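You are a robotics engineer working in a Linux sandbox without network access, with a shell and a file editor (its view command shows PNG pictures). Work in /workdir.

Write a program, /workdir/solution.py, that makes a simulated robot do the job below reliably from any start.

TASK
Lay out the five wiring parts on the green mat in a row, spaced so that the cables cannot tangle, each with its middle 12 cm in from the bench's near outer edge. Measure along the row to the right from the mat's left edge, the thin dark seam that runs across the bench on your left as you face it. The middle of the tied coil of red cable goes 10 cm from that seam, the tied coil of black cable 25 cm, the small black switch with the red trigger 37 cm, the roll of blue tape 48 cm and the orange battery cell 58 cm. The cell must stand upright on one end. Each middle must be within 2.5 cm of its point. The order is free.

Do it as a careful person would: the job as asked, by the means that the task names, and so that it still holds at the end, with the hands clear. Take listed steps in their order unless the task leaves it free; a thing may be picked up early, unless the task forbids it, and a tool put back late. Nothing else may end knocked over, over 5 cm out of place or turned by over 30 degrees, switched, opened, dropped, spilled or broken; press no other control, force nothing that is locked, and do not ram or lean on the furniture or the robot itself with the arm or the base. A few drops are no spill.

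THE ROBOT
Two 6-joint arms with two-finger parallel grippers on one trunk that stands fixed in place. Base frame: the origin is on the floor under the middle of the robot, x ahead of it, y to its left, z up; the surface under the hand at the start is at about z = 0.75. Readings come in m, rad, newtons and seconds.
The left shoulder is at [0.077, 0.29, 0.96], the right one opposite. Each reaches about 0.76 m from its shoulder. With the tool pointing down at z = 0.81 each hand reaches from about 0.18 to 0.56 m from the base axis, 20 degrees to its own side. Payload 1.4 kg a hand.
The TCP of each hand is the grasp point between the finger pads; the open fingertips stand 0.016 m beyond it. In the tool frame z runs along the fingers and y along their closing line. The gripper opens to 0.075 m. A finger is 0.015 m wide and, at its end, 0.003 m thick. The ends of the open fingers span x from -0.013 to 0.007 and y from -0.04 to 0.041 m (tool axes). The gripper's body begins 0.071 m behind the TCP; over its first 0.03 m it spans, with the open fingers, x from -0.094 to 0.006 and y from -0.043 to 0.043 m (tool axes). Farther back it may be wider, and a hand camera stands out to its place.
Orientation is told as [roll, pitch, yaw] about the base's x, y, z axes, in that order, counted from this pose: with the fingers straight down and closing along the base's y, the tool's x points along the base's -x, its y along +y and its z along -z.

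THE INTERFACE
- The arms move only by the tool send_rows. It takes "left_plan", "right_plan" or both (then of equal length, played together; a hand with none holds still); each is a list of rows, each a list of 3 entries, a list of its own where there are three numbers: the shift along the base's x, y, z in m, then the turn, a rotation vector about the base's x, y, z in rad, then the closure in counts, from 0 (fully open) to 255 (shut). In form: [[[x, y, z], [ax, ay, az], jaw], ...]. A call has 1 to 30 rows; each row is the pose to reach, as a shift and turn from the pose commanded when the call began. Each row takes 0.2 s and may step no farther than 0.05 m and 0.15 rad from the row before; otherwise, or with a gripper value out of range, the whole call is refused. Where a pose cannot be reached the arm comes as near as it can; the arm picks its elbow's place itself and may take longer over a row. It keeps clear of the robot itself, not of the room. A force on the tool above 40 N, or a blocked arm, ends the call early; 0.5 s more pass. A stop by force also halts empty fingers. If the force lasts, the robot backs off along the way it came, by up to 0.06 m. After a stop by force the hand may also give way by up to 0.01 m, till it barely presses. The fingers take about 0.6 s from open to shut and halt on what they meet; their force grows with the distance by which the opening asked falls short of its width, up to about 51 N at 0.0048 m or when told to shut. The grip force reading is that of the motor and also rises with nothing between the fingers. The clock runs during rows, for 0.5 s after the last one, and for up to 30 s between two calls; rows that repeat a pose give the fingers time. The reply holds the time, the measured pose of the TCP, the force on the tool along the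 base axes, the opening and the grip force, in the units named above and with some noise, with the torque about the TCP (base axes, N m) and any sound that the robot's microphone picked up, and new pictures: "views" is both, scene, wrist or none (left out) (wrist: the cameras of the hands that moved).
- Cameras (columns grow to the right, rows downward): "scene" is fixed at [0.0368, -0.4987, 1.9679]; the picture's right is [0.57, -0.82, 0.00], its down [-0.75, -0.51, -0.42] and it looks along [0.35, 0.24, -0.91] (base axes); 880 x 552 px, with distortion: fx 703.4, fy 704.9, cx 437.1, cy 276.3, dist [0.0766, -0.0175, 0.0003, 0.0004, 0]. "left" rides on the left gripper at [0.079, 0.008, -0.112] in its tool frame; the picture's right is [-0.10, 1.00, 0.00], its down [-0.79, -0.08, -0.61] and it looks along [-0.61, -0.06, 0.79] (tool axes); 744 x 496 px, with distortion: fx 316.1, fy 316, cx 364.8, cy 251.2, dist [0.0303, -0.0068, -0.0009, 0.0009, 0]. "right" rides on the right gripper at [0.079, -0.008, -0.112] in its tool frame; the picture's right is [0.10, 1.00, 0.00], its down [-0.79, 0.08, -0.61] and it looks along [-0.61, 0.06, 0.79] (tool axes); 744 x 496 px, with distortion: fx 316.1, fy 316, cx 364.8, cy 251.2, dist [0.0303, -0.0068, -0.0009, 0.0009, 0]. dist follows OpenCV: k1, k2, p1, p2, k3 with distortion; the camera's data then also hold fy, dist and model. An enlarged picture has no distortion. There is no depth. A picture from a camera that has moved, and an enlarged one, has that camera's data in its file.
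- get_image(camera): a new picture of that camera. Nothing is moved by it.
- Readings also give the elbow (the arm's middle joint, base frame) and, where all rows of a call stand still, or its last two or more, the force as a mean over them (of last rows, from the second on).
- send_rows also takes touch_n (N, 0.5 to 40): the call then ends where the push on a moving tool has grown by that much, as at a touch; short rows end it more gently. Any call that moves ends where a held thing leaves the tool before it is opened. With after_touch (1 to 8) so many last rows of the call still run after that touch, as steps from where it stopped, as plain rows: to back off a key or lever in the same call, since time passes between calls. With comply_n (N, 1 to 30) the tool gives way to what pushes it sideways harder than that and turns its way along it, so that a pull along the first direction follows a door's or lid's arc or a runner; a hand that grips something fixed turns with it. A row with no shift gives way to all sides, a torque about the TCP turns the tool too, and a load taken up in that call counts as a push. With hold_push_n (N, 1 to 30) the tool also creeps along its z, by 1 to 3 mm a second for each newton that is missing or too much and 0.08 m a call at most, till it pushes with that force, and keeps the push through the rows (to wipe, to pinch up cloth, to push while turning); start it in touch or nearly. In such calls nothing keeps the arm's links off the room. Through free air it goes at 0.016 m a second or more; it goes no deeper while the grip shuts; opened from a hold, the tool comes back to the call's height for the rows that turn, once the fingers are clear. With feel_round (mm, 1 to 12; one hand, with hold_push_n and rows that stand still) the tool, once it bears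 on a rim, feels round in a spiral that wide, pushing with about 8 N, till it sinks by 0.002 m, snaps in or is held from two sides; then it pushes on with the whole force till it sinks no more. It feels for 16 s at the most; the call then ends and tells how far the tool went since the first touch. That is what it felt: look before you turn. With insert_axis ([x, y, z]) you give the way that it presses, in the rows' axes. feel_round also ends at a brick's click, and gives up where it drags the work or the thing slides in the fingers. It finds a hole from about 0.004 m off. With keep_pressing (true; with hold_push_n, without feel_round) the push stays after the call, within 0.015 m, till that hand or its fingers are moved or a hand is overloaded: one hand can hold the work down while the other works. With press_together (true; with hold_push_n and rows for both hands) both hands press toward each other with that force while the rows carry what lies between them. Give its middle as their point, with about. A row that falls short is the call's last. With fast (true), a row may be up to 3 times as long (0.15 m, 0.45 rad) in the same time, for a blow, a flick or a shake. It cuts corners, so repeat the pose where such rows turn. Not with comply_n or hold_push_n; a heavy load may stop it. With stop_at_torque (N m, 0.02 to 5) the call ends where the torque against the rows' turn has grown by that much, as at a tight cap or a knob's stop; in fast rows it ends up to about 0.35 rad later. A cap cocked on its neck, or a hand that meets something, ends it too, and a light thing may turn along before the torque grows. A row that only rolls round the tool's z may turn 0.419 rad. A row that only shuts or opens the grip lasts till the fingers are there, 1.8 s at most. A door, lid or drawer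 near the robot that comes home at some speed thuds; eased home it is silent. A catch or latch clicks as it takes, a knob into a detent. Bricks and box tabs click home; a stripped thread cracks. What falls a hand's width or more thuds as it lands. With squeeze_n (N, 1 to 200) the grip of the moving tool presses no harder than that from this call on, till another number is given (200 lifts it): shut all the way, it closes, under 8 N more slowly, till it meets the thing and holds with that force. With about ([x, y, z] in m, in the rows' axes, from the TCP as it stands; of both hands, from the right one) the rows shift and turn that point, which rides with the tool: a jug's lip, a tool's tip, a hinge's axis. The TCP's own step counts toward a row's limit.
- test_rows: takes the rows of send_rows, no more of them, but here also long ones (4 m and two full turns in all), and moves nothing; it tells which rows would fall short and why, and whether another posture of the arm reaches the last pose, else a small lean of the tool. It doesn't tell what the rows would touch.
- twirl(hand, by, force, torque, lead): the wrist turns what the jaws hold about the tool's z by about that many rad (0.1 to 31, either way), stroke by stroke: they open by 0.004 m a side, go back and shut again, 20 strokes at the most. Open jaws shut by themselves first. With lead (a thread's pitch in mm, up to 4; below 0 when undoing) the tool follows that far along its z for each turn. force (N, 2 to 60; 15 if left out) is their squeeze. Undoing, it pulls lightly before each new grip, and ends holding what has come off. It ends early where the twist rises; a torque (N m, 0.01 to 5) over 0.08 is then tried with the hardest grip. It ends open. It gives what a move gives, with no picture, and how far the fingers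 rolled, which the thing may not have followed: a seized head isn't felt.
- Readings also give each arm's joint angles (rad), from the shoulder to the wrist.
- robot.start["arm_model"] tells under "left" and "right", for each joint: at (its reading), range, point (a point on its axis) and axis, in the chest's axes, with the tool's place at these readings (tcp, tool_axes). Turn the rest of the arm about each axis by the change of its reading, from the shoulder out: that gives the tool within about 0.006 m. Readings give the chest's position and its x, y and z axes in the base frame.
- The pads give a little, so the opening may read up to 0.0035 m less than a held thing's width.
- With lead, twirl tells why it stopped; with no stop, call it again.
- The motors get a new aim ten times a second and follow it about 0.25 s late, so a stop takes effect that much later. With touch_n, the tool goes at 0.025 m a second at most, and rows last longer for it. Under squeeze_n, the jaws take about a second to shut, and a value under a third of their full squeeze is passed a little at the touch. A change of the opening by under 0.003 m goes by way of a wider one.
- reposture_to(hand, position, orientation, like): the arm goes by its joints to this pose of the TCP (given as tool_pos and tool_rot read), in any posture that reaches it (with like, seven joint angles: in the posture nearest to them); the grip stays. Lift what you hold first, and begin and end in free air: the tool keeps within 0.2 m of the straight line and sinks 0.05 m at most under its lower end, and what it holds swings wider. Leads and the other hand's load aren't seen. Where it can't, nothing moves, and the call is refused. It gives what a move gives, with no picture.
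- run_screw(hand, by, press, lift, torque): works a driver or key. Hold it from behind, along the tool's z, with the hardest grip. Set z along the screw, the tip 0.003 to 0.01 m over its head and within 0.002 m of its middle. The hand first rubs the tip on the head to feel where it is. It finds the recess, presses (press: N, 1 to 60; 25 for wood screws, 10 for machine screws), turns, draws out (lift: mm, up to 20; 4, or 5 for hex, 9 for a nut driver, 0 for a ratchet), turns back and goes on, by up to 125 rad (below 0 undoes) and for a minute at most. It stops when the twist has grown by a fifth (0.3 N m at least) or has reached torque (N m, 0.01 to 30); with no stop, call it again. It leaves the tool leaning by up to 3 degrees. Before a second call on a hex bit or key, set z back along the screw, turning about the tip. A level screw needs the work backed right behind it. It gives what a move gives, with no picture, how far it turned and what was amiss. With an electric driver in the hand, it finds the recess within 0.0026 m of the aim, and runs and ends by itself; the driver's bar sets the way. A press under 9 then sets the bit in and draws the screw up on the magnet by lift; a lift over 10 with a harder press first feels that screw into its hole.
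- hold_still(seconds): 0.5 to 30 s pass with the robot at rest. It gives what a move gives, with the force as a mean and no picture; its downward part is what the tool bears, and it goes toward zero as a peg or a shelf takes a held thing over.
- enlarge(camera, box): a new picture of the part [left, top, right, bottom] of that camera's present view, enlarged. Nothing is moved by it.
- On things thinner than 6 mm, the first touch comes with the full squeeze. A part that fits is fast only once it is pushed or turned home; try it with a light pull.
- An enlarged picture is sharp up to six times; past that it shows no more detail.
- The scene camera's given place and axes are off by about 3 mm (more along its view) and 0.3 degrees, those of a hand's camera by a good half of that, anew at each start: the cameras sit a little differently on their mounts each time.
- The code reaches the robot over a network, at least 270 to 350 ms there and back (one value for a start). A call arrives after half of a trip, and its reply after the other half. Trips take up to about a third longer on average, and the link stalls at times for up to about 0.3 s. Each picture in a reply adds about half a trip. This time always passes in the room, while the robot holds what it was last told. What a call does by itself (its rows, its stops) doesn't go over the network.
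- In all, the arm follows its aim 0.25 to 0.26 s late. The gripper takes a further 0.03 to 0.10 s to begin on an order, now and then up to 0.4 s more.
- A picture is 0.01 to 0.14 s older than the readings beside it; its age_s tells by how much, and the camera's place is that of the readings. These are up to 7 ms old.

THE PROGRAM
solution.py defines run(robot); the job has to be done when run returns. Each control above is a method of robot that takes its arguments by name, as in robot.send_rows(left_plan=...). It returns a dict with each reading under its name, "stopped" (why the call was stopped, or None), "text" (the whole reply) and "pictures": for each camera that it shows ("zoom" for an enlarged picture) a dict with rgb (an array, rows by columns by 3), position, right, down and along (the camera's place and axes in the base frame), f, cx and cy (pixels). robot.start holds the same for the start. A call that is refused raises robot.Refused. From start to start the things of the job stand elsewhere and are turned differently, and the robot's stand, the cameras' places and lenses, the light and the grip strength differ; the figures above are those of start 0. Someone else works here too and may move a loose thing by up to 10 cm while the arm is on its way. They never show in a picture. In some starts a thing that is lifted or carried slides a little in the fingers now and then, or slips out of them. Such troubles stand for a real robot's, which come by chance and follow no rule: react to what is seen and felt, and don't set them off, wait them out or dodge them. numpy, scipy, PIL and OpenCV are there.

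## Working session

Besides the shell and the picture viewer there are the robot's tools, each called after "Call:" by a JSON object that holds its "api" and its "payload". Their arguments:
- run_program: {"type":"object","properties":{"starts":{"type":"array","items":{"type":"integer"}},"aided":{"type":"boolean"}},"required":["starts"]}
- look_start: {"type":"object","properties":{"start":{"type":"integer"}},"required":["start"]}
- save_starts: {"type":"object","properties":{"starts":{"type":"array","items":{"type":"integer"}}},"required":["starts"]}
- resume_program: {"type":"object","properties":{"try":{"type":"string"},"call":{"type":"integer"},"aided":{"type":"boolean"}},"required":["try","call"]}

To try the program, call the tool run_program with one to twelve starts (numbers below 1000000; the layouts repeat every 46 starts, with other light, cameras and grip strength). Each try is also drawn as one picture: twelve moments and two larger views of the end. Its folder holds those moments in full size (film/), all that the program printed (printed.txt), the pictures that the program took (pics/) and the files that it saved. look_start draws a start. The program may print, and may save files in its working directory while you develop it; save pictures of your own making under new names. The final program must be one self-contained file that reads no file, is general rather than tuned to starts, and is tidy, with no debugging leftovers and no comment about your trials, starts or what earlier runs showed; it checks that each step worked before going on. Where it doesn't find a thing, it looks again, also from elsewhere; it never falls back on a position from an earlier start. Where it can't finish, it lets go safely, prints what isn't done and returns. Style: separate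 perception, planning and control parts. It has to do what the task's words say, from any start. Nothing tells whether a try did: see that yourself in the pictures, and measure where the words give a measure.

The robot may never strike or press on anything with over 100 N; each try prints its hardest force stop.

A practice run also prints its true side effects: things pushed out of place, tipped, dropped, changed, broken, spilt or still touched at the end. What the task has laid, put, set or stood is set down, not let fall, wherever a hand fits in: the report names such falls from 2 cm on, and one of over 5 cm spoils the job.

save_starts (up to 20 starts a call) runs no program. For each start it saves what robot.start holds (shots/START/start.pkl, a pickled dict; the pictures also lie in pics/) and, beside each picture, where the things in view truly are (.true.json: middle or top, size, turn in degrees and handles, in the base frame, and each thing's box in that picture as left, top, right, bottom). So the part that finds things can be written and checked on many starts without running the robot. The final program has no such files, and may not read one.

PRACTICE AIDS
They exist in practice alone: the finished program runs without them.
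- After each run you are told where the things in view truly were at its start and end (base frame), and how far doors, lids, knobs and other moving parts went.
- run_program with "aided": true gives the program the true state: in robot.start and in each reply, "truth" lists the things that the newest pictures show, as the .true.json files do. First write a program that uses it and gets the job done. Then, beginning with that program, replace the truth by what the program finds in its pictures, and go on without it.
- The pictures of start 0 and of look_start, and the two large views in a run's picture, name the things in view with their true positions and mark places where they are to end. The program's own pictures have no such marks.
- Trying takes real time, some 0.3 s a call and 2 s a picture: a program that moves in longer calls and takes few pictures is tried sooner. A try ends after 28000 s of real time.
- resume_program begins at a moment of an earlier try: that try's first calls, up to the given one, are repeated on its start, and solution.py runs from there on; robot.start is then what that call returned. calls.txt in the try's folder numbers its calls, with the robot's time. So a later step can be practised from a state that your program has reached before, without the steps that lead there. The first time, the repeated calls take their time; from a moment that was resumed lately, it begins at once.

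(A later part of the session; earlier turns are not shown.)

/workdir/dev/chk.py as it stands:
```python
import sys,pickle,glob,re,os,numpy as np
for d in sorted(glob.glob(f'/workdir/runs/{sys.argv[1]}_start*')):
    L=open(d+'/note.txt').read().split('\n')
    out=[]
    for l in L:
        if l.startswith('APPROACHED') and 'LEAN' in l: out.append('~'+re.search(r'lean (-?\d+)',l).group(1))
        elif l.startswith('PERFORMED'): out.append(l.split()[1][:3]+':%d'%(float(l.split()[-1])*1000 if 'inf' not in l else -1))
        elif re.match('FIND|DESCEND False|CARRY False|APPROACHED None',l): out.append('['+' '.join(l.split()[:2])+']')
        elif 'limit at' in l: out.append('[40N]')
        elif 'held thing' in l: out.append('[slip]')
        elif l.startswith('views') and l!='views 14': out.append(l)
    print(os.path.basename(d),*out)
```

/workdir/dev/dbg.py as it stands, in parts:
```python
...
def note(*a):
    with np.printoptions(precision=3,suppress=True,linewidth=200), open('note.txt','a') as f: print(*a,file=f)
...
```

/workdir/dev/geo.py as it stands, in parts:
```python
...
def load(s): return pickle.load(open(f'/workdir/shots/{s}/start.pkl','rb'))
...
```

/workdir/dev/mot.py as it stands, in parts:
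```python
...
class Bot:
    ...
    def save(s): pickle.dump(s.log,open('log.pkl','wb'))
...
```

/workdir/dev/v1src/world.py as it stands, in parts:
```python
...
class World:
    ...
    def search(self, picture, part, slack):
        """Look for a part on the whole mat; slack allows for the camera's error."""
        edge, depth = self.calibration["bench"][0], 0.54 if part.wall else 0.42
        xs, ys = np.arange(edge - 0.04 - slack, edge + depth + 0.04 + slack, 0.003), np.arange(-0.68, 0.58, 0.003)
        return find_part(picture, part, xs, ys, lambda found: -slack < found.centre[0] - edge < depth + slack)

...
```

Call:
{"api": "run_program", "payload": {"starts": [30,7,16,191,154,11,17,76], "aided": true}}

```text
start 30: the program ran to its end; ended at 274 s after 132 calls; force stops 0; side effects: none; picture: runs/047_start30/film.png
truly, at the start (base frame, m): trigger switch middle [0.373, -0.439, 0.76], turned -66.0 degrees; yellow line second back mat top [0.6, -0.216, 0.75], turned 90.0 degrees; lithium cell middle [0.401, -0.224, 0.782], turned 27.0 degrees; tied cable hank middle [0.584, 0.228, 0.765], turned 90.0 degrees; tied cable hank middle [0.678, -0.069, 0.765], turned 90.0 degrees; masking tape middle [0.631, -0.273, 0.76], turned -45.0 degrees; switch trigger middle [0.39, -0.468, 0.76], slid to -0.0 (shut 0.0, open 0.007)
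truly, at the end (base frame, m): trigger switch middle [0.475, -0.001, 0.759], turned -76.0 degrees; yellow line second back mat top [0.6, -0.216, 0.75], turned 90.0 degrees; lithium cell middle [0.476, -0.21, 0.782], turned 27.0 degrees; tied cable hank middle [0.475, 0.257, 0.765], turned 88.0 degrees; tied cable hank middle [0.478, 0.115, 0.765], turned 115.0 degrees; masking tape middle [0.474, -0.117, 0.76], turned -45.0 degrees; green harness wire middle [0.485, 0.555, 0.752]
truly, parts that move: switch trigger slides from 0 (shut) to 7 (open) mm: -0 at the start, -0 to -0 on the way, -0 at the end
All five parts are at their points.

start 7: the program ran to its end; ended at 264 s after 124 calls; force stops 0; side effects: none; picture: runs/047_start7/film.png
truly, at the start (base frame, m): trigger switch middle [0.368, -0.141, 0.759], turned 13.0 degrees; yellow line second back mat top [0.55, -0.266, 0.75], turned 90.0 degrees; lithium cell middle [0.364, -0.081, 0.782], turned -91.0 degrees; tied cable hank middle [0.511, 0.279, 0.765], turned 90.0 degrees; tied cable hank middle [0.746, 0.045, 0.765], turned 90.0 degrees; masking tape middle [0.587, -0.007, 0.76], turned 29.0 degrees; switch trigger middle [0.399, -0.13, 0.759], slid to -0.0 (shut 0.0, open 0.007)
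truly, at the end (base frame, m): trigger switch middle [0.421, -0.055, 0.759], turned 13.0 degrees; yellow line second back mat top [0.55, -0.266, 0.75], turned 90.0 degrees; lithium cell middle [0.426, -0.263, 0.782], turned -91.0 degrees; tied cable hank middle [0.419, 0.211, 0.765], turned 88.0 degrees; tied cable hank middle [0.43, 0.053, 0.765], turned 77.0 degrees; masking tape middle [0.42, -0.168, 0.76], turned 35.0 degrees; green harness wire middle [0.435, 0.505, 0.752]; green harness wire middle [0.561, 0.415, 0.752]
truly, parts that move: switch trigger slides from 0 (shut) to 7 (open) mm: -0 at the start, -0 to -0 on the way, -0 at the end
All five parts are at their points.

start 16: the program ran to its end; ended at 332 s after 164 calls; force stops 0; side effects: none; picture: runs/047_start16/film.png
truly, at the start (base frame, m): trigger switch middle [0.528, -0.042, 0.759], turned 172.0 degrees; yellow line second back mat top [0.6, -0.216, 0.75], turned 90.0 degrees; lithium cell middle [0.585, 0.098, 0.782], turned 95.0 degrees; tied cable hank middle [0.589, 0.348, 0.765], turned 90.0 degrees; tied cable hank middle [0.758, 0.126, 0.765], turned 90.0 degrees; masking tape middle [0.702, -0.115, 0.76], turned -125.0 degrees; switch trigger middle [0.495, -0.04, 0.759], slid to -0.0 (shut 0.0, open 0.007)
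truly, at the end (base frame, m): trigger switch middle [0.467, -0.003, 0.759], turned -180.0 degrees; yellow line second back mat top [0.6, -0.216, 0.75], turned 90.0 degrees; lithium cell middle [0.468, -0.212, 0.782], turned 96.0 degrees; tied cable hank middle [0.473, 0.263, 0.765], turned 88.0 degrees; tied cable hank middle [0.474, 0.11, 0.765], turned 49.0 degrees; masking tape middle [0.47, -0.113, 0.76], turned -127.0 degrees; green harness wire middle [0.485, 0.555, 0.752]
truly, parts that move: switch trigger slides from 0 (shut) to 7 (open) mm: -0 at the start, -0 to -0 on the way, -0 at the end
All five parts are at their points.

start 191: the program ran to its end; ended at 309 s after 149 calls; force stops 0; side effects: none; picture: runs/047_start191/film.png
truly, at the start (base frame, m): trigger switch middle [0.368, -0.141, 0.759], turned 13.0 degrees; yellow line second back mat top [0.55, -0.266, 0.75], turned 90.0 degrees; lithium cell middle [0.364, -0.081, 0.782], turned -91.0 degrees; tied cable hank middle [0.511, 0.279, 0.765], turned 90.0 degrees; tied cable hank middle [0.746, 0.045, 0.765], turned 90.0 degrees; masking tape middle [0.587, -0.007, 0.76], turned 29.0 degrees; switch trigger middle [0.399, -0.13, 0.759], slid to -0.0 (shut 0.0, open 0.007); green harness wire middle [0.561, 0.415, 0.752]; green harness wire middle [0.435, 0.505, 0.752]; controller board middle [0.69, 0.279, 0.795], turned 95.0 degrees
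truly, at the end (base frame, m): trigger switch middle [0.424, -0.053, 0.759], turned 14.0 degrees; yellow line second back mat top [0.55, -0.266, 0.75], turned 90.0 degrees; lithium cell middle [0.425, -0.264, 0.782], turned -91.0 degrees; tied cable hank middle [0.42, 0.211, 0.765], turned 88.0 degrees; tied cable hank middle [0.422, 0.06, 0.765], turned 47.0 degrees; masking tape middle [0.422, -0.16, 0.76], turned 1.0 degrees; green harness wire middle [0.435, 0.505, 0.752]; green harness wire middle [0.561, 0.415, 0.752]
truly, parts that move: switch trigger slides from 0 (shut) to 7 (open) mm: -0 at the start, -0 to -0 on the way, -0 at the end
All five parts are at their points.

start 154: the program ran to its end; ended at 518 s after 260 calls; force stops 1, the hardest at 40 N; side effects: hank tipped; picture: runs/047_start154/film.png
truly, at the start (base frame, m): trigger switch middle [0.528, -0.042, 0.759], turned 172.0 degrees; yellow line second back mat top [0.6, -0.216, 0.75], turned 90.0 degrees; lithium cell middle [0.585, 0.098, 0.782], turned 95.0 degrees; tied cable hank middle [0.589, 0.348, 0.765], turned 90.0 degrees; tied cable hank middle [0.758, 0.126, 0.765], turned 90.0 degrees; masking tape middle [0.702, -0.115, 0.76], turned -125.0 degrees; switch trigger middle [0.495, -0.04, 0.759], slid to -0.0 (shut 0.0, open 0.007); green harness wire middle [0.485, 0.555, 0.752]; green harness wire middle [0.611, 0.465, 0.752]
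truly, at the end (base frame, m): trigger switch middle [0.474, 0.001, 0.759], turned 179.0 degrees; yellow line second back mat top [0.6, -0.216, 0.75], turned 90.0 degrees; lithium cell middle [0.469, -0.214, 0.782], turned 96.0 degrees; tied cable hank middle [0.471, 0.263, 0.765], turned 78.0 degrees; tied cable hank middle [0.677, 0.138, 0.765], turned 91.0 degrees; masking tape middle [0.479, -0.116, 0.76], turned -138.0 degrees; green harness wire middle [0.485, 0.555, 0.752]
truly, parts that move: switch trigger slides from 0 (shut) to 7 (open) mm: -0 at the start, -0 to -0 on the way, -0 at the end
Not done: black coil.

start 11: the program ran to its end; ended at 254 s after 127 calls; force stops 0; side effects: none; picture: runs/047_start11/film.png
truly, at the start (base frame, m): trigger switch middle [0.433, -0.412, 0.759], turned 153.0 degrees; yellow line second back mat top [0.55, -0.266, 0.75], turned 90.0 degrees; lithium cell middle [0.322, -0.079, 0.782], turned 115.0 degrees; tied cable hank middle [0.478, 0.165, 0.765], turned 90.0 degrees; tied cable hank middle [0.702, 0.0, 0.765], turned 90.0 degrees; masking tape middle [0.571, -0.324, 0.76], turned 92.0 degrees; switch trigger middle [0.402, -0.4, 0.759], slid to -0.0 (shut 0.0, open 0.007)
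truly, at the end (base frame, m): trigger switch middle [0.42, -0.055, 0.759], turned 165.0 degrees; yellow line second back mat top [0.55, -0.266, 0.75], turned 90.0 degrees; lithium cell middle [0.423, -0.26, 0.782], turned 115.0 degrees; tied cable hank middle [0.424, 0.211, 0.765], turned 77.0 degrees; tied cable hank middle [0.43, 0.062, 0.765], turned 94.0 degrees; masking tape middle [0.421, -0.167, 0.76], turned 94.0 degrees; green harness wire middle [0.435, 0.504, 0.752]; green harness wire middle [0.561, 0.415, 0.752]
truly, parts that move: switch trigger slides from 0 (shut) to 7 (open) mm: -0 at the start, -0 to -0 on the way, -0 at the end
All five parts are at their points.

start 17: the program ran to its end; ended at 281 s after 136 calls; force stops 0; side effects: none; picture: runs/047_start17/film.png
truly, at the start (base frame, m): trigger switch middle [0.418, -0.426, 0.759], turned 163.0 degrees; yellow line second back mat top [0.6, -0.266, 0.75], turned 90.0 degrees; lithium cell middle [0.401, 0.039, 0.782], turned 163.0 degrees; tied cable hank middle [0.544, 0.168, 0.765], turned 90.0 degrees; tied cable hank middle [0.553, -0.081, 0.765], turned 90.0 degrees; masking tape middle [0.757, -0.215, 0.76], turned -72.0 degrees; switch trigger middle [0.386, -0.419, 0.759], slid to -0.0 (shut 0.0, open 0.007)
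truly, at the end (base frame, m): trigger switch middle [0.475, -0.056, 0.759], turned 180.0 degrees; yellow line second back mat top [0.6, -0.266, 0.75], turned 90.0 degrees; lithium cell middle [0.476, -0.267, 0.782], turned 164.0 degrees; tied cable hank middle [0.475, 0.212, 0.765], turned 87.0 degrees; tied cable hank middle [0.469, 0.063, 0.765], turned 63.0 degrees; masking tape middle [0.479, -0.166, 0.76], turned -81.0 degrees; green harness wire middle [0.485, 0.504, 0.752]
truly, parts that move: switch trigger slides from 0 (shut) to 7 (open) mm: -0 at the start, -0 to -0 on the way, -0 at the end
All five parts are at their points.

start 76: the program ran to its end; ended at 251 s after 122 calls; force stops 0; side effects: none; picture: runs/047_start76/film.png
truly, at the start (base frame, m): trigger switch middle [0.373, -0.439, 0.76], turned -66.0 degrees; yellow line second back mat top [0.6, -0.216, 0.75], turned 90.0 degrees; lithium cell middle [0.401, -0.224, 0.782], turned 27.0 degrees; tied cable hank middle [0.584, 0.228, 0.765], turned 90.0 degrees; tied cable hank middle [0.678, -0.069, 0.765], turned 90.0 degrees; masking tape middle [0.631, -0.273, 0.76], turned -45.0 degrees; switch trigger middle [0.389, -0.468, 0.76], slid to -0.0 (shut 0.0, open 0.007)
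truly, at the end (base frame, m): trigger switch middle [0.474, -0.001, 0.759], turned -60.0 degrees; yellow line second back mat top [0.6, -0.216, 0.75], turned 90.0 degrees; lithium cell middle [0.478, -0.214, 0.782], turned 26.0 degrees; tied cable hank middle [0.474, 0.261, 0.765], turned 92.0 degrees; tied cable hank middle [0.475, 0.123, 0.765], turned 118.0 degrees; masking tape middle [0.473, -0.114, 0.76], turned -46.0 degrees; green harness wire middle [0.485, 0.554, 0.752]
truly, parts that move: switch trigger slides from 0 (shut) to 7 (open) mm: -0 at the start, -0 to -0 on the way, -0 at the end
All five parts are at their points.
```

```bash
cd /workdir; python3 dev/chk.py 047; grep -n 'LEAN' runs/047_start154/note.txt; n=$(grep -n 'CHOSE black.*LEAN' runs/047_start154/note.txt | head -1 | cut -d: -f1); sed -n "$n,+75p" runs/047_start154/note.txt | cut -c1-230
```

```text
047_start11 swi:5 red:4 cel:6 tap:2 ~36 bla:13
047_start154 swi:10 red:2 cel:0 [CARRY False] tap:279 ~-44 [slip] [CARRY False] bla:272 ~-38 [DESCEND False] bla:254 ~-36 [DESCEND False] bla:256 ~-36 [40N] tap:18 tap:10 [FIND black] ~36 [DESCEND False] bla:243 ~36 [DESCEND False] bla:245 ~36 [DESCEND False] bla:247 ~36 [DESCEND False] [FIND black] bla:255 [FIND black] ~-36 [DESCEND False] bla:208
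047_start16 swi:12 red:4 cel:2 tap:4 ~-44 bla:20 bla:5 swi:6
047_start17 red:6 cel:6 bla:2 swi:6 ~-36 tap:18 tap:9
047_start191 red:1 cel:4 swi:8 tap:5 ~-44 bla:20 [FIND black] bla:5
047_start30 [CARRY False] swi:497 red:8 cel:6 tap:6 ~28 bla:9 swi:8
047_start7 red:2 cel:7 swi:4 tap:1 ~-42 bla:12
047_start76 swi:6 red:5 cel:9 tap:4 ~28 bla:10
109:CHOSE black coil left LEAN cost 4.0 tilt 45 lean -44 lift 25 grasp [0.721 0.127 0.774] to [0.47  0.114] 0.4s
113:APPROACHED black coil left LEAN cost 4.0 tilt 45 lean -44 lift 25 grasp [0.72  0.129 0.774] to [0.47  0.113]
130:CHOSE black coil left LEAN cost 3.4 tilt 40 lean -40 lift 25 grasp [0.705 0.135 0.772] to [0.47  0.113] 0.4s
133:APPROACHED black coil left LEAN cost 3.2 tilt 38 lean -38 lift 25 grasp [0.692 0.137 0.772] to [0.47  0.113]
147:CHOSE black coil left LEAN cost 3.0 tilt 35 lean -34 lift 25 grasp [0.689 0.128 0.773] to [0.47  0.113] 0.4s
150:APPROACHED black coil left LEAN cost 3.1 tilt 37 lean -36 lift 25 grasp [0.692 0.139 0.773] to [0.47  0.113]
163:CHOSE tape right LEAN cost 4.7 tilt 37 lean -36 lift 25 grasp [ 0.705 -0.17   0.772] to [ 0.47  -0.117] 0.4s
167:APPROACHED tape right LEAN cost 4.7 tilt 37 lean -36 lift 25 grasp [ 0.706 -0.171  0.772] to [ 0.47  -0.117]
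211:CHOSE black coil left LEAN cost 4.5 tilt 45 lean 44 lift 25 grasp [0.736 0.392 0.774] to [0.47  0.114] 0.2s
220:APPROACHED black coil left LEAN cost 3.4 tilt 36 lean 36 lift 25 grasp [0.695 0.166 0.772] to [0.47  0.114]
233:CHOSE black coil left LEAN cost 2.8 tilt 35 lean 34 lift 25 grasp [0.682 0.127 0.773] to [0.47  0.114] 0.2s
236:APPROACHED black coil left LEAN cost 2.9 tilt 36 lean 36 lift 25 grasp [0.682 0.129 0.772] to [0.47  0.114]
250:CHOSE black coil left LEAN cost 2.9 tilt 36 lean 36 lift 25 grasp [0.683 0.129 0.772] to [0.47  0.113] 0.2s
253:APPROACHED black coil left LEAN cost 2.9 tilt 36 lean 36 lift 25 grasp [0.685 0.13  0.772] to [0.47  0.113]
266:CHOSE black coil left LEAN cost 2.9 tilt 36 lean 36 lift 25 grasp [0.685 0.13  0.772] to [0.47  0.114] 0.2s
269:APPROACHED black coil left LEAN cost 2.9 tilt 36 lean 36 lift 25 grasp [0.686 0.132 0.772] to [0.47  0.114]
286:CHOSE black coil left LEAN cost 3.1 tilt 33 lean -32 lift 25 grasp [0.671 0.114 0.773] to [0.47  0.114] 0.1s
298:APPROACHED black coil left LEAN cost 2.9 tilt 36 lean -36 lift 25 grasp [0.672 0.115 0.772] to [0.47  0.113]
CHOSE black coil left LEAN cost 4.0 tilt 45 lean -44 lift 25 grasp [0.721 0.127 0.774] to [0.47  0.114] 0.4s
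   send r 20 d [-454. -418.  162.] err [4.  2.4 7.4] deg 1.1 at [ 0.204 -0.497  1.007] F [4.1, -2.5, 0.7] w 0.0749 0.1  
   send l 20 d [ 526. -369. -159.] err [0.3 0.4 8.6] deg 0.9 at [0.723 0.127 0.853] F [-12.6, 2.7, 1.2] w 0.0749 0.0  
  look left bla[756 127]e[-2  1] #22
APPROACHED black coil left LEAN cost 4.0 tilt 45 lean -44 lift 25 grasp [0.72  0.129 0.774] to [0.47  0.113]
   send l 4 d [ -1.   2. -35.] err [ 0.9 -2.1  1.4] deg 0.4 at [0.723 0.126 0.822] F [-10.7, 1.5, 1.5] w 0.0597 0.0  
   send l 6 d [ -1.   3. -36.] err [1.5 0.3 1. ] deg 0.3 at [0.723 0.129 0.787] F [1.9, -0.9, 2.3] w 0.0597 0.1 touch_n 
   send l 3 d [12.  0.  0.] err [-1.5 -0.6 -2.9] deg 0.4 at [0.735 0.129 0.785] F [5.5, -0.7, -0.6] w 0.0597 0.0  
   send l 2 d [0. 0. 0.] err [-0.1  0.5 -1.7] deg 0.3 at [0.734 0.13  0.782] F [-6.9, 0.6, 1.1] w 0.0357 0.4  
   send l 1 d [-0. -0. -4.] err [-1.4  0.5 -1.1] deg 0.4 at [0.733 0.13  0.777] F [-7.2, 1.2, 1.2] w 0.0357 0.1  
   send l 12 d [0. 0. 0.] err [ 6.1 -2.2 -3.9] deg 1.9 at [0.739 0.128 0.774] F [-4.2, 1.1, 5.8] w 0.0357 0.0 hold_push_n insert_axis 
DESCEND True [18.8 -0.5  0.1]
   send l 2 d [0. 0. 0.] err [ 3.1 -2.6  3.7] deg 1.3 at [0.741 0.126 0.776] F [5.4, -0.5, 4.8] w 0.0258 23.5 squeeze_n 
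   send l 13 d [-91.  15.  -1.] err [14.3  1.4 -9.4] deg 2.3 at [0.665 0.141 0.766] F [-4.9, 0.8, 2.4] w 0.0 32.8  STOP 13 (left hand): the held thing left the tool; the commanded pose 
CARRY False
   send l 2 d [0. 0. 0.] err [ 6.6 -0.4  8.5] deg 1.9 at [0.672 0.14  0.776] F [-0.6, 0.0, 0.4] w 0.0399 0.0  
   send l 4 d [ 0. -0. 33.] err [-10.    2.  -22.9] deg 3.5 at [0.663 0.142 0.787] F [4.1, -0.5, -2.8] w 0.0399 0.1  
   send l 3 d [10. -2. 22.] err [-2.1  0.6 -5.2] deg 0.7 at [0.67  0.142 0.803] F [2.0, -0.3, -1.2] w 0.0399 0.0  
   send l 3 d [-23.  -2.  33.] err [ 1.7 -0.3  4.2] deg 0.5 at [0.649 0.139 0.841] F [8.0, -1.6, -2.8] w 0.0749 0.1  
  look left bla[740 136]e[24  4] #23
PERFORMED black coil miss 0.272
CHOSE black coil left LEAN cost 3.4 tilt 40 lean -40 lift 25 grasp [0.705 0.135 0.772] to [0.47  0.113] 0.4s
   send l 4 d [58. -4.  5.] err [-0.  -2.9 13.2] deg 1.5 at [0.708 0.133 0.856] F [-16.2, 4.0, 0.5] w 0.0749 0.1  
  look left bla[728 138]e[12  6] #24
APPROACHED black coil left LEAN cost 3.2 tilt 38 lean -38 lift 25 grasp [0.692 0.137 0.772] to [0.47  0.113]
   send l 5 d [-11.   4. -39.] err [ 3.2 -0.8  5.7] deg 0.6 at [0.7   0.137 0.824] F [0.0, -0.2, 0.7] w 0.06 0.0  
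   send l 1 d [-4.  0. -0.] err [-0.3  0.8 -5.4] deg 0.4 at [0.696 0.136 0.818] F [9.7, -3.8, -0.6] w 0.06 0.1  
   send l 6 d [  1.   0. -34.] err [10.1 -1.8 20.9] deg 2.8 at [0.707 0.137 0.805] F [-5.2, 1.4, 3.7] w 0.06 0.3 touch_n 
   send l 4 d [-10.   0. -21.] err [12.7 -1.8 18.6] deg 4.1 at [0.709 0.134 0.803] F [-10.4, 2.4, 5.3] w 0.0604 1.0 touch_n 
   send l 4 d [-13.   3. -18.] err [13.9 -4.3 17.6] deg 3.8 at [0.71  0.133 0.801] F [-2.5, 0.6, 5.9] w 0.0604 1.6 touch_n 
   send l 4 d [-14.   4. -17.] err [20.5 -4.4 22.6] deg 5.5 at [0.716 0.132 0.807] F [3.1, -1.4, 1.2] w 0.06 0.0 touch_n STOP 4 (left hand): the arm was blocked (hand on something outside); t
DESCEND False [24.1 -4.8 34.7]
   send l 2 d [0. 0. 0.] err [-2.5  0.3 -2.5] deg 0.7 at [0.714 0.133 0.804] F [5.3, -0.6, -0.5] w 0.0403 0.3  
   send l 5 d [ 0. -0. 60.] err [ -6.8   1.8 -22.6] deg 2.7 at [0.707 0.134 0.841] F [-0.8, 0.8, -2.7] w 0.0399 0.2  
   send l 3 d [ 7. -2. 23.] err [ 2.  -0.8  6.8] deg 0.3 at [0.717 0.132 0.872] F [11.5, -2.6, -1.5] w 0.0399 0.1  
   send l 1 d [-2.  1. -8.] err [ 1.8 -0.5  3.7] deg 0.7 at [0.716 0.132 0.867] F [6.9, -1.7, -1.4] w 0.0749 0.0  
  look left bla[724 129]e[ 9 -3] #25
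PERFORMED black coil miss 0.254
CHOSE black coil left LEAN cost 3.0 tilt 35 lean -34 lift 25 grasp [0.689 0.128 0.773] to [0.47  0.113] 0.4s
   send l 5 d [-21.  -3. -24.] err [-0.4 -0.7 13.2] deg 1.2 at [0.694 0.128 0.859] F [3.3, -1.4, 0.5] w 0.0749 0.2  
  look left bla[727 139]e[12  7] #26
APPROACHED black coil left LEAN cost 3.1 tilt 37 lean -36 lift 25 grasp [0.692 0.139 0.773] to [0.47  0.113]
   send l 5 d [  2.  11. -41.] err [ 1.8 -0.8  3.2] deg 0.4 at [0.698 0.139 0.82 ] F [9.3, -2.6, 0.5] w 0.06 0.0  
   send l 6 d [ -2.   1. -36.] err [10.8 -0.3 20.6] deg 3.5 at [0.707 0.139 0.805] F [-3.4, -0.9, 5.0] w 0.06 0.4 touch_n 
   send l 4 d [-11.   1. -21.] err [14.  -4.1 18.6] deg 4.0 at [0.71  0.136 0.803] F [-12.2, 3.3, 5.4] w 0.0604 1.7 touch_n 
   send l 4 d [-14.   4. -19.] err [15.  -3.6 17.8] deg 3.9 at [0.711 0.136 0.802] F [-4.6, 0.9, 6.7] w 0.0604 1.9 touch_n 
   send l 1 d [ 0.  0. 19.] err [ -4.4   0.1 -16.3] deg 1.4 at [0.706 0.137 0.804] F [-3.0, 1.2, 5.0] w 0.0604 2.6  
DESCEND False [14.6 -2.3 30.4]
   send l 2 d [0. 0. 0.] err [-0.3  2.4  1.6] deg 0.8 at [0.706 0.139 0.805] F [5.2, -0.9, 3.1] w 0.0403 2.3  
   send l 5 d [ 0. -0. 60.] err [-41.1   7.4 -64.7] deg 11.6 at [0.666 0.146 0.8  ] F [3.1, -0.6, -2.1] w 0.0399 0.4  
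   send l 7 d [41. -8. 65.] err [ 1.3  1.7 -0.2] deg 1.0 at [0.707 0.14  0.866] F [-2.3, 0.7, -1.9] w 0.0395 0.1  
   send l 1 d [-1. -1. -1.] err [2.5 0.2 3.1] deg 0.5 at [0.709 0.139 0.869] F [9.7, -1.3, -1.3] w 0.0749 0.0  
  look left bla[725 129]e[11 -4] #27
PERFORMED black coil miss 0.256
CHOSE tape right LEAN cost 4.7 tilt 37 lean -36 lift 25 grasp [ 0.705 -0.17   0.772] to [ 0.47  -0.117] 0.4s
   send l 19 d [-513.  360.  133.] err [ 4.2 -2.2  8.5] deg 1.5 at [0.204 0.497 1.008] F [3.4, 3.2, 2.0] w 0.0749 0.0  
   send r 24 d [ 506.  337. -154.] err [-0.3  1.8  6.2] deg 0.9 at [ 0.71  -0.166  0.85 ] F [-12.6, -4.1, 0.0] w 0.0749 0.1  
  look right tap[ 748 -150]e[-2 -1] #28
APPROACHED tape right LEAN cost 4.7 tilt 37 lean -36 lift 25 grasp [ 0.706 -0.171  0.772] to [ 0.47  -0.117]
   send r 4 d [  2.  -3. -33.] err [1.1 0.6 5.1] deg 0.2 at [ 0.713 -0.167  0.824] F [3.2, 1.3, 1.5] w 0.0597 0.0  
   send r 6 d [ -1.  -1. -39.] err [ 0.1 -0.2 -2.9] deg 0.5 at [ 0.711 -0.168  0.782] F [-2.2, -0.3, 1.4] w 0.0597 0.1 touch_n 
   send r 3 d [8. 5. 0.] err [ 0.5 -1.3  0.1] deg 0.2 at [ 0.72  -0.165  0.781] F [0.7, -1.4, -0.1] w 0.0597 0.0  
   send r 2 d [0. 0. 0.] err [ 0.2 -0.3 -0.5] deg 0.0 at [ 0.72  -0.165  0.781] F [1.0, 0.2, 1.6] w 0.0296 0.0  
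   send r 1 d [ 0.  0. -5.] err [0.4 0.1 4.2] deg 0.2 at [ 0.72  -0.165  0.779] F [-0.6, 0.3, 2.8] w 0.0296 0.0  
   send r 12 d [0. 0. 0.] err [ 7.4  1.9 -9.8] deg 2.1 at [ 0.728 -0.163  0.769] F [1.0, 0.7, 5.1] w 0.0296 0.1 hold_push_n insert_axis 
DESCEND True [22.   7.9 -2.7]
   send r 2 d [0. 0. 0.] err [ 0.4 -0.5 -0.2] deg 0.2 at [ 0.728 -0.164  0.769] F [-1.3, 1.0, 0.4] w 0.0247 0.1 squeeze_n STOP 1 (right hand): F passed its limit at 40 N (the readings are from
   send r 13 d [-88. -28.  -1.] err [9.2 3.7 6. ] deg 2.4 at [ 0.65  -0.187  0.776] F [5.8, 1.7, -0.7] w 0.0125 25.7  
   send r 3 d [-10.  -4.  18.] err [ -9.8  -2.  -16.4] deg 2.9 at [ 0.63  -0.194  0.777] F [4.8, 2.0, -3.7] w 0.0125 25.5  
   send r 3 d [10.  2. 17.] err [-7.9 -2.5 -9.7] deg 2.2 at [ 0.632 -0.194  0.785] F [0.8, 0.0, -2.6] w 0.0125 25.4  
   send r 1 d [8. 2. 9.] err [-2.8 -1.1 -3.2] deg 0.6 at [ 0.637 -0.193  0.791] F [1.3, 1.3, -4.6] w 0.0125 25.2  
   send r 10 d [-208.   51.    1.] err [ 8.3 -0.9 12.6] deg 1.5 at [ 0.438 -0.143  0.806] F [4.6, 0.7, -3.3] w 0.0125 25.9  
   send r 1 d [ -8.   1. -12.] err [2.4 1.7 9.2] deg 1.4 at [ 0.433 -0.139  0.804] F [1.3, -0.2, 3.3] w 0.0125 25.2  
   send r 6 d [  0.   0. -35.] err [2.5 1.6 7.6] deg 1.5 at [ 0.436 -0.138  0.777] F [-1.6, -1.9, 6.0] w 0.0125 25.0 touch_n 
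   send r 7 d [0. 0. 0.] err [ 1.9  0.  -0.1] deg 0.9 at [ 0.438 -0.138  0.776] F [-2.1, -1.4, 4.9] w 0.0125 25.9 hold_push_n insert_axis 
CARRY True
```

View /workdir/runs/047_start154/film.png

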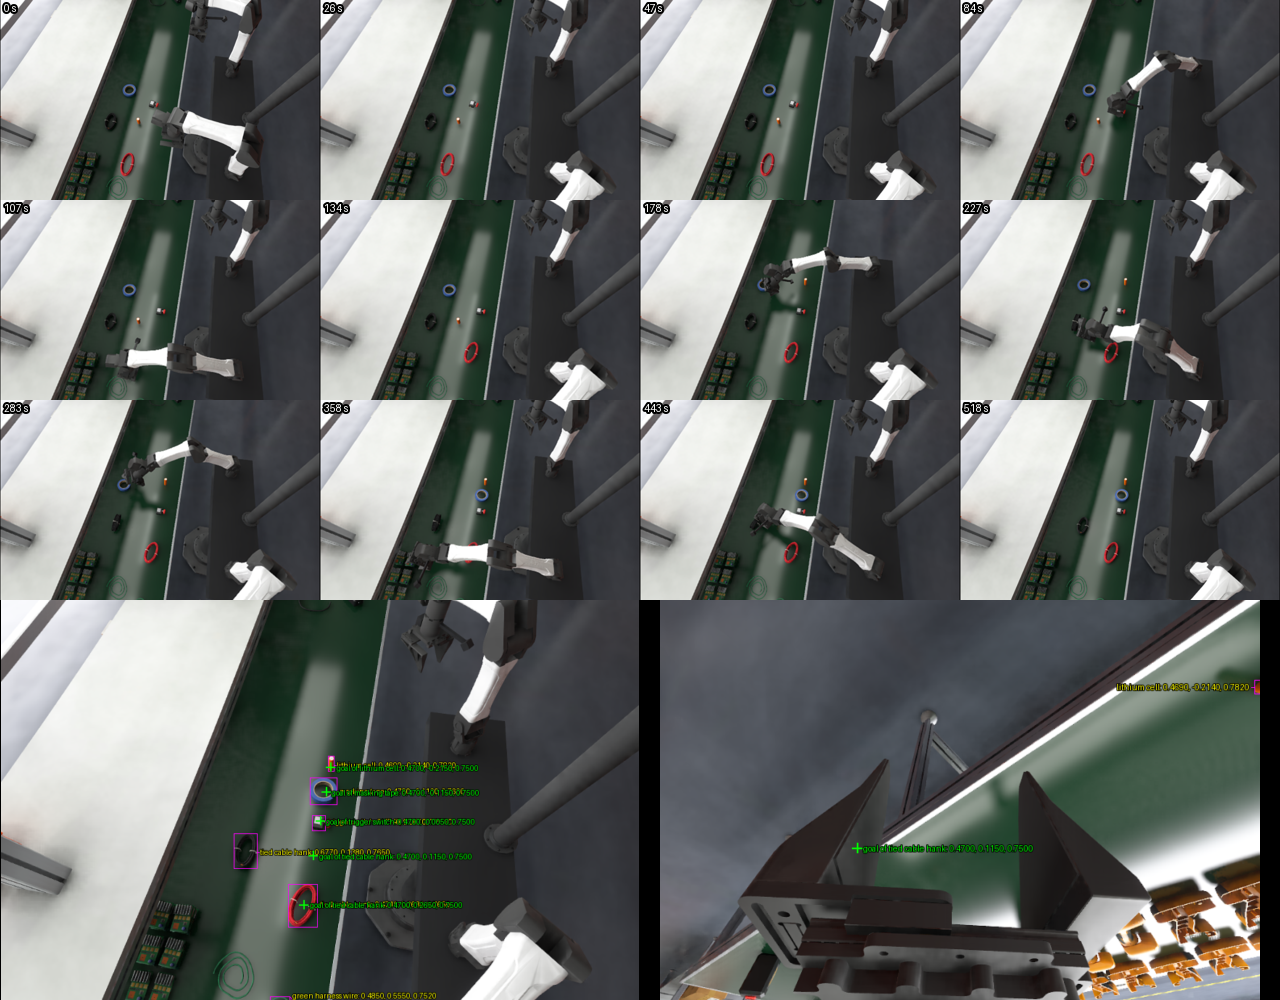

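```bash
cd /workdir/dev; cat > t40.py <<'E'
import pickle,sys,numpy as np,cv2
from PIL import Image
run=sys.argv[1]; idx=[int(a) for a in sys.argv[3:]]
V=pickle.load(open(f'/workdir/runs/{run}/log.pkl','rb'))
ims=[]
for i in idx:
    r,c=V[i]; im=r['pictures'][c]['rgb']; im=np.clip((im/255.)**.55*300,0,255).astype(np.uint8)
    im=cv2.resize(im,(744,496)); cv2.putText(im,f'#{i} {c}',(5,20),0,.7,(255,255,0),2); ims.append(im)
    print(i,[(t['centre'],t.get('yaw'),t.get('tilt'),t['size']) for t in r.get('truth',[]) if 'hank' in t['name']])
while len(ims)%2: ims.append(ims[0]*0)
Image.fromarray(np.vstack([np.hstack(ims[k:k+2]) for k in range(0,len(ims),2)])).save(sys.argv[2])
E
python3 t40.py 047_start154 /workdir/pics/v40.png 22 23 24 26
```

```text
22 [([0.471, 0.263, 0.765], 78.0, 0, [0.126, 0.074, 0.03]), ([0.758, 0.126, 0.765], 90.0, 0, [0.112, 0.067, 0.03])]
23 [([0.471, 0.263, 0.765], 78.0, 0, [0.126, 0.074, 0.03]), ([0.716, 0.132, 0.783], 88.0, 90, [0.112, 0.067, 0.03])]
24 [([0.471, 0.263, 0.765], 78.0, 0, [0.126, 0.074, 0.03]), ([0.716, 0.132, 0.783], 88.0, 90, [0.112, 0.067, 0.03])]
26 [([0.471, 0.263, 0.765], 78.0, 0, [0.126, 0.074, 0.03]), ([0.715, 0.132, 0.783], 88.0, 90, [0.112, 0.067, 0.03])]
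```

View /workdir/pics/v40.png

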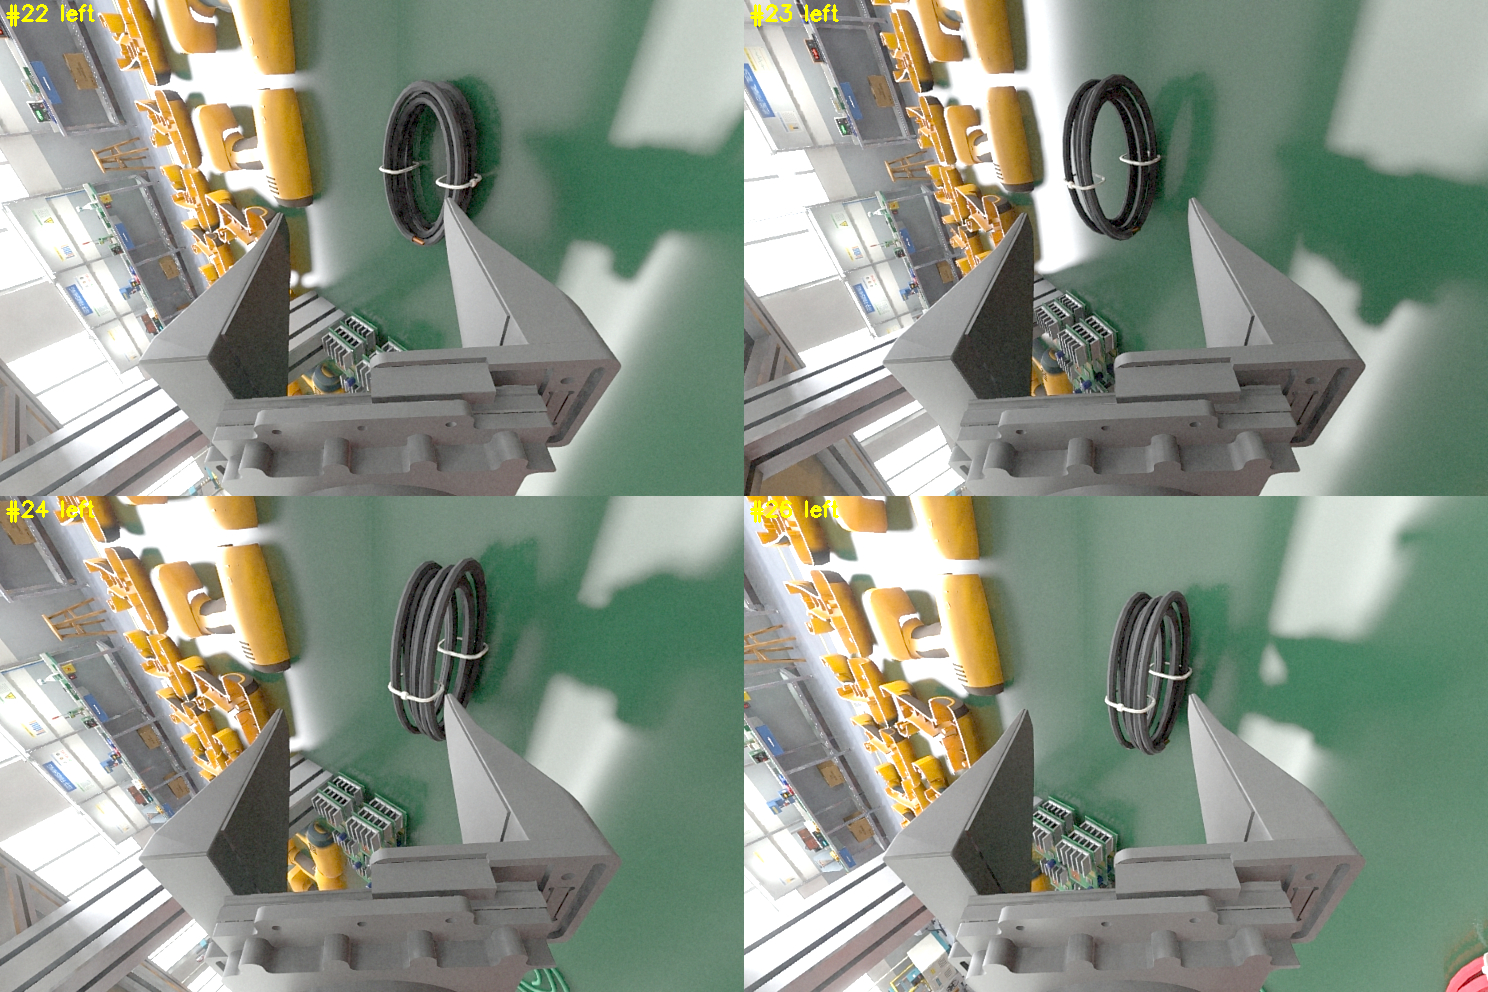

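```bash
cd /workdir; cat > dev/lean.py <<'E'
import glob,re,sys,os
for d in sorted(glob.glob('/workdir/runs/*_start*')):
    if not os.path.exists(d+'/note.txt') or int(os.path.basename(d)[:3])<int(sys.argv[1]): continue
    L=open(d+'/note.txt').read().split('\n')
    for i,l in enumerate(L):
        if l.startswith('APPROACHED') and 'LEAN' in l:
            j=i+1
            while j<len(L) and not L[j].startswith('DESCEND'): j+=1
            if j>=len(L): continue
            if 'False' in L[j]:
                if '-a' in sys.argv: print(os.path.basename(d),l.split()[1],'lean',re.search(r'lean (-?\d+)',l).group(1),L[j])
                continue
            k=j+1; ws=[]
            while not L[k].startswith('CARRY'):
                m=re.search(r' w (\S+) (\S+)',L[k])
                if m: ws.append('%.0f'%(float(m.group(1))*1000))
                k+=1
            while not L[k].startswith('PERF'): k+=1
            print(os.path.basename(d),l.split()[1],'lean',re.search(r'lean (-?\d+)',l).group(1),L[j][13:],'w',' '.join(ws[:9]),'| miss',L[k].split()[-1])
E
python3 dev/lean.py 22
```

```text
022_start12 black lean -32 [10.5 -0.9  0.3] w 26 19 19 19 19 19 19 19 | miss 0.006
022_start15 black lean -40 [12.2  0.8  2.8] w 25 19 18 18 18 18 18 18 18 | miss 0.016
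022_start18 black lean -22 [ 9.6 -0.5  1.4] w 21 17 17 17 17 17 17 17 | miss 0.006
022_start50 black lean -26 [10.9  0.9  1.8] w 23 18 18 18 18 18 18 18 18 | miss 0.006
022_start53 black lean -44 [10.1 -0.5 -0.6] w 0 | miss 0.330
022_start53 black lean -48 [10.2 -1.2  0.4] w 1 | miss 0.343
022_start53 black lean -48 [ 8.8  0.2 -3.3] w 0 | miss 0.353
022_start62 tape lean -28 [ 9.1  6.3 -1.6] w 19 15 15 15 15 15 15 | miss 0.014
022_start62 black lean -44 [ 9.4 -0.7  2.4] w 26 19 19 19 19 19 19 19 19 | miss 0.013
022_start63 tape lean 30 [ 9.6 -2.4 -4.8] w 18 15 15 15 15 15 15 | miss 0.016
023_start108 tape lean -30 [14.2  8.3 -1.2] w 19 15 15 15 15 15 15 15 | miss 0.013
023_start108 black lean -44 [18.4 -1.7  1.3] w 30 19 19 19 19 19 19 19 19 | miss 0.018
023_start145 black lean -44 [16.3 -0.6  3.9] w 0 | miss 0.355
023_start145 black lean 50 [10.9 -7.5 -3.6] w 0 | miss 0.375
023_start47 black lean -36 [17.   0.7  0.3] w 25 18 18 18 18 18 18 18 18 | miss 0.015
023_start47 tape lean -32 [16.5  3.6 -1.2] w 16 15 15 15 15 15 15 15 | miss 0.013
023_start53 black lean -44 [14.5  1.3 -1.2] w 22 19 19 19 19 19 19 19 19 | miss 0.012
023_start57 black lean 36 [14.1  1.1 -1.8] w 26 19 19 19 19 19 19 19 19 | miss 0.004
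023_start58 black lean -32 [17.2 -3.2  0.9] w 26 18 18 18 18 18 18 18 18 | miss 0.009
023_start61 black lean -38 [15.3  1.  -1. ] w 25 19 19 19 19 19 19 19 19 | miss 0.014
023_start99 black lean -42 [15.9  0.8 -3.7] w 25 18 18 18 18 18 18 18 18 | miss 0.021
026_start145 black lean -44 [22.4 -5.4 -4. ] w 21 19 18 18 18 18 18 18 18 | miss 0.014
027_start53 black lean -44 [18.4 -1.  -4.9] w 30 22 20 19 19 19 19 19 19 | miss 0.021
028_start1 black lean -36 [19.  -1.2 -4.7] w 27 22 19 19 19 19 19 19 19 | miss 0.009
028_start11 black lean 36 [17.5  2.5 -5.9] w 26 21 19 19 19 19 19 19 | miss 0.011
028_start154 black lean -46 [19.9 -1.3 -1.4] w 28 21 19 19 19 19 19 19 19 | miss 0.017
028_start16 black lean -44 [17.7 -3.  -0.2] w 24 21 19 19 19 19 19 19 19 | miss 0.016
028_start17 tape lean -36 [23.   3.7 -1.6] w 16 14 14 14 13 13 13 | miss 0.015
028_start191 black lean -44 [20.5 -1.3 -3.8] w 30 21 20 20 20 20 20 20 20 | miss 0.014
028_start61 black lean -38 [20.7 -2.8 -4.8] w 28 23 20 20 20 20 20 20 19 | miss 0.004
028_start7 black lean -42 [19.  -1.6 -6. ] w 27 22 19 19 19 19 19 19 19 | miss 0.016
032_start30 black lean 28 [13.7  2.7 -5.2] w 25 20 18 18 18 18 18 18 18 | miss 0.008
032_start76 black lean 28 [13.   2.5 -4.7] w 24 19 19 18 18 18 18 18 18 | miss 0.009
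047_start11 black lean 36 [19.5  5.  -5.6] w 26 17 17 17 17 17 17 17 17 | miss 0.013
047_start154 black lean -44 [18.8 -0.5  0.1] w 26 0 | miss 0.272
047_start154 tape lean -36 [22.   7.9 -2.7] w 25 12 12 12 12 12 12 12 12 | miss 0.018
047_start16 black lean -44 [19.4 -2.8 -2. ] w 31 19 19 19 19 19 19 19 19 | miss 0.020
047_start17 tape lean -36 [24.6  4.7 -3.2] w 17 14 14 14 14 14 14 14 14 | miss 0.018
047_start191 black lean -44 [17.1 -3.9 -4.1] w 27 19 18 18 18 18 18 18 18 | miss 0.020
047_start30 black lean 28 [13.5  2.4 -4.9] w 27 18 18 18 18 18 18 18 18 | miss 0.009
047_start7 black lean -42 [19.5 -1.2 -8.4] w 23 19 19 19 19 19 19 19 19 | miss 0.012
047_start76 black lean 28 [13.3  2.7 -3.9] w 25 19 19 19 19 19 19 19 19 | miss 0.010
```

```bash
cd /workdir; for r in 033 034 035 036 037 038 039 040 041 042 043 044 045 046; do echo "== $r"; head -c 900 runs/${r}_start30/printed.txt; done; cat dev/probe.py; sed -n 108,122p runs/031_start30/calls.txt | cut -c1-200; grep -n -i 'left the tool' runs/047_start154/calls.txt | cut -c1-200; head -3 runs/047_start154/calls.txt
```

```text
== 033
P 195.5 ('tool_pos', [0.6489, -0.0695, 0.7856]) ('tool_rot', [0.517, 0.11, -1.373]) ('grip_width', 0.06) ('grasp_force', 0.0) ('contact_force', [7.8, 2.1, -0.3]) None
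T [([0.477, 0.263, 0.765], 78.0, 0), ([0.731, -0.057, 0.765], 86.0, 0)]
== 034
P 199.3 ('tool_pos', [0.6573, -0.0696, 0.7844]) ('tool_rot', [0.52, 0.11, -1.37]) ('grip_width', 0.031) ('grasp_force', 0.0) ('contact_force', [-0.8, 0.7, 1.1]) None
T [([0.477, 0.263, 0.765], 78.0, 0), ([0.731, -0.057, 0.765], 86.0, 0)]
== 035
P 203.7 ('tool_pos', [0.6593, -0.0685, 0.7701]) ('tool_rot', [0.524, 0.119, -1.367]) ('grip_width', 0.0311) ('grasp_force', 0.5) ('contact_force', [-5.2, -1.1, 6.7]) None
T [([0.477, 0.263, 0.765], 78.0, 0), ([0.731, -0.057, 0.765], 86.0, 0)]
== 036
P 206.1 ('tool_pos', [0.6627, -0.0694, 0.7625]) ('tool_rot', [0.536, 0.119, -1.365]) ('grip_width', 0.0) ('grasp_force', 38.7) ('contact_force', [-1.7, 0.0, 3.7]) None
T [([0.477, 0.263, 0.765], 78.0, 0), ([0.731, -0.057, 0.765], 86.0, 0)]
== 037
P 222.3 ('tool_pos', [0.7012, -0.0578, 0.7881]) ('tool_rot', [0.778, -0.061, -1.387]) ('grip_width', 0.0598) ('grasp_force', 0.0) ('contact_force', [6.4, 2.6, -0.5]) None
T [([0.477, 0.263, 0.765], 78.0, 0), ([0.741, -0.058, 0.765], 94.0, 0)]
== 038
P 226.0 ('tool_pos', [0.7113, -0.0555, 0.7841]) ('tool_rot', [0.777, -0.058, -1.388]) ('grip_width', 0.036) ('grasp_force', 0.3) ('contact_force', [-8.0, -1.7, 1.4]) None
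T [([0.477, 0.263, 0.765], 78.0, 0), ([0.744, -0.057, 0.765], 94.0, 0)]
== 039
P 230.4 ('tool_pos', [0.7152, -0.0532, 0.7737]) ('tool_rot', [0.793, -0.051, -1.384]) ('grip_width', 0.036) ('grasp_force', 0.2) ('contact_force', [-9.6, -2.2, 5.0]) None
T [([0.477, 0.263, 0.765], 78.0, 0), ([0.748, -0.057, 0.765], 92.0, 0)]
== 040
P 248.9 ('tool_pos', [0.713, -0.0449, 0.7871]) ('tool_rot', [0.874, -0.063, -1.337]) ('grip_width', 0.0602) ('grasp_force', 0.0) ('contact_force', [-13.3, -4.6, 3.1]) None
T [([0.477, 0.263, 0.765], 78.0, 0), ([0.762, -0.049, 0.765], 104.0, 0)]
== 041
P 253.1 ('tool_pos', [0.7313, -0.041, 0.788]) ('tool_rot', [0.892, -0.059, -1.335]) ('grip_width', 0.0384) ('grasp_force', 0.0) ('contact_force', [-7.3, -1.5, 1.6]) None
T [([0.477, 0.263, 0.765], 78.0, 0), ([0.766, -0.048, 0.765], 104.0, 0)]
== 042
P 257.4 ('tool_pos', [0.7368, -0.0383, 0.7734]) ('tool_rot', [0.917, -0.054, -1.334]) ('grip_width', 0.0383) ('grasp_force', 0.0) ('contact_force', [-11.4, -3.1, 6.8]) None
T [([0.477, 0.263, 0.765], 78.0, 0), ([0.773, -0.047, 0.765], 101.0, 0)]
== 043
P 260.5 ('tool_pos', [0.7362, -0.0388, 0.7639]) ('tool_rot', [0.92, -0.056, -1.33]) ('grip_width', 0.0) ('grasp_force', 33.4) ('contact_force', [-2.5, -0.2, 2.0]) None
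T [([0.477, 0.263, 0.765], 78.0, 0), ([0.798, -0.042, 0.765], 101.0, 0)]
== 044
narrow [0.7365, -0.0386, 0.7728] 0.0314 3.6 [6.6, 3.1, 0.1]  [([0.776, -0.046, 0.765], 101.0, 0)]
pull [0.6877, -0.0559, 0.7687] 0.0302 0.1 [10.2, 3.6, -1.3]  [([0.776, -0.046, 0.765], 101.0, 0)]
squeeze [0.6798, -0.0591, 0.7549] 0.0 38.7 [1.2, 0.7, 1.9]  [([0.776, -0.046, 0.765], 101.0, 0)]
lift [0.6577, -0.0673, 0.7585] 0.0 38.3 [2.6, 1.3, -2.9]  [([0.776, -0.046, 0.765], 101.0, 0)]
== 045
narrow [0.715, -0.0531, 0.7732] 0.0318 5.3 [5.2, 1.0, 2.6]  [([0.75, -0.057, 0.766], 92.0, 1)]
pull [0.7111, -0.0542, 0.7814] 0.0366 0.1 [-10.4, -3.6, 2.8] stopped in row 4 (right hand): the held thing left the tool; [([0.748, -0.054, 0.765], 98.0, 0)]
squeeze [0.711, -0.0523, 0.7835] 0.0 3.5 [-0.5, 0.8, 1.1]  [([0.76, -0.053, 0.765], 92.0, 0)]
lift [0.7068, -0.0544, 0.8121] 0.0 3.6 [11.6, 3.3, -3.6]  [([0.76, -0.053, 0.765], 92.0, 0)]
== 046
begin [0.7161, -0.0529, 0.7735] 0.0308 24.3 [-2.2, 0.1, 4.5]  [([0.751, -0.056, 0.765], 93.0, 1)]
pull [0.6636, -0.0697, 0.78] 0.0181 26.4 [10.8, 4.1, -2.6]  [([0.7, -0.071, 0.784], 98.0, 44)]
lift [0.6392, -0.08, 0.7845] 0.018 26.0 [3.6, 1.4, -3.1]  [([0.675, -0.081, 0.782], 99.0, 36)]
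import numpy as np
def run(robot):
    s=robot.start
    print('P',s['t'],*[(k,s['right_'+k]) for k in ('tool_pos','tool_rot','grip_width','grasp_force','contact_force')],s.get('stopped'))
    r=robot.get_image(camera='right')
    print('T',[(t['centre'],t.get('yaw'),t.get('tilt')) for t in r['truth'] if 'hank' in t['name']])
108 219.8 s send_rows
109 222.3 s send_rows
110 223.9 s send_rows
111 226.0 s send_rows
112 227.1 s send_rows
113 230.4 s send_rows
114 231.8 s send_rows
115 234.0 s send_rows
116 235.5 s send_rows
117 237.6 s send_rows
118 239.1 s send_rows
119 240.7 s send_rows
120 241.1 s get_image
121 243.4 s send_rows
122 243.8 s get_image
1 2.4 s send_rows
2 5.0 s send_rows
3 5.4 s get_image
```

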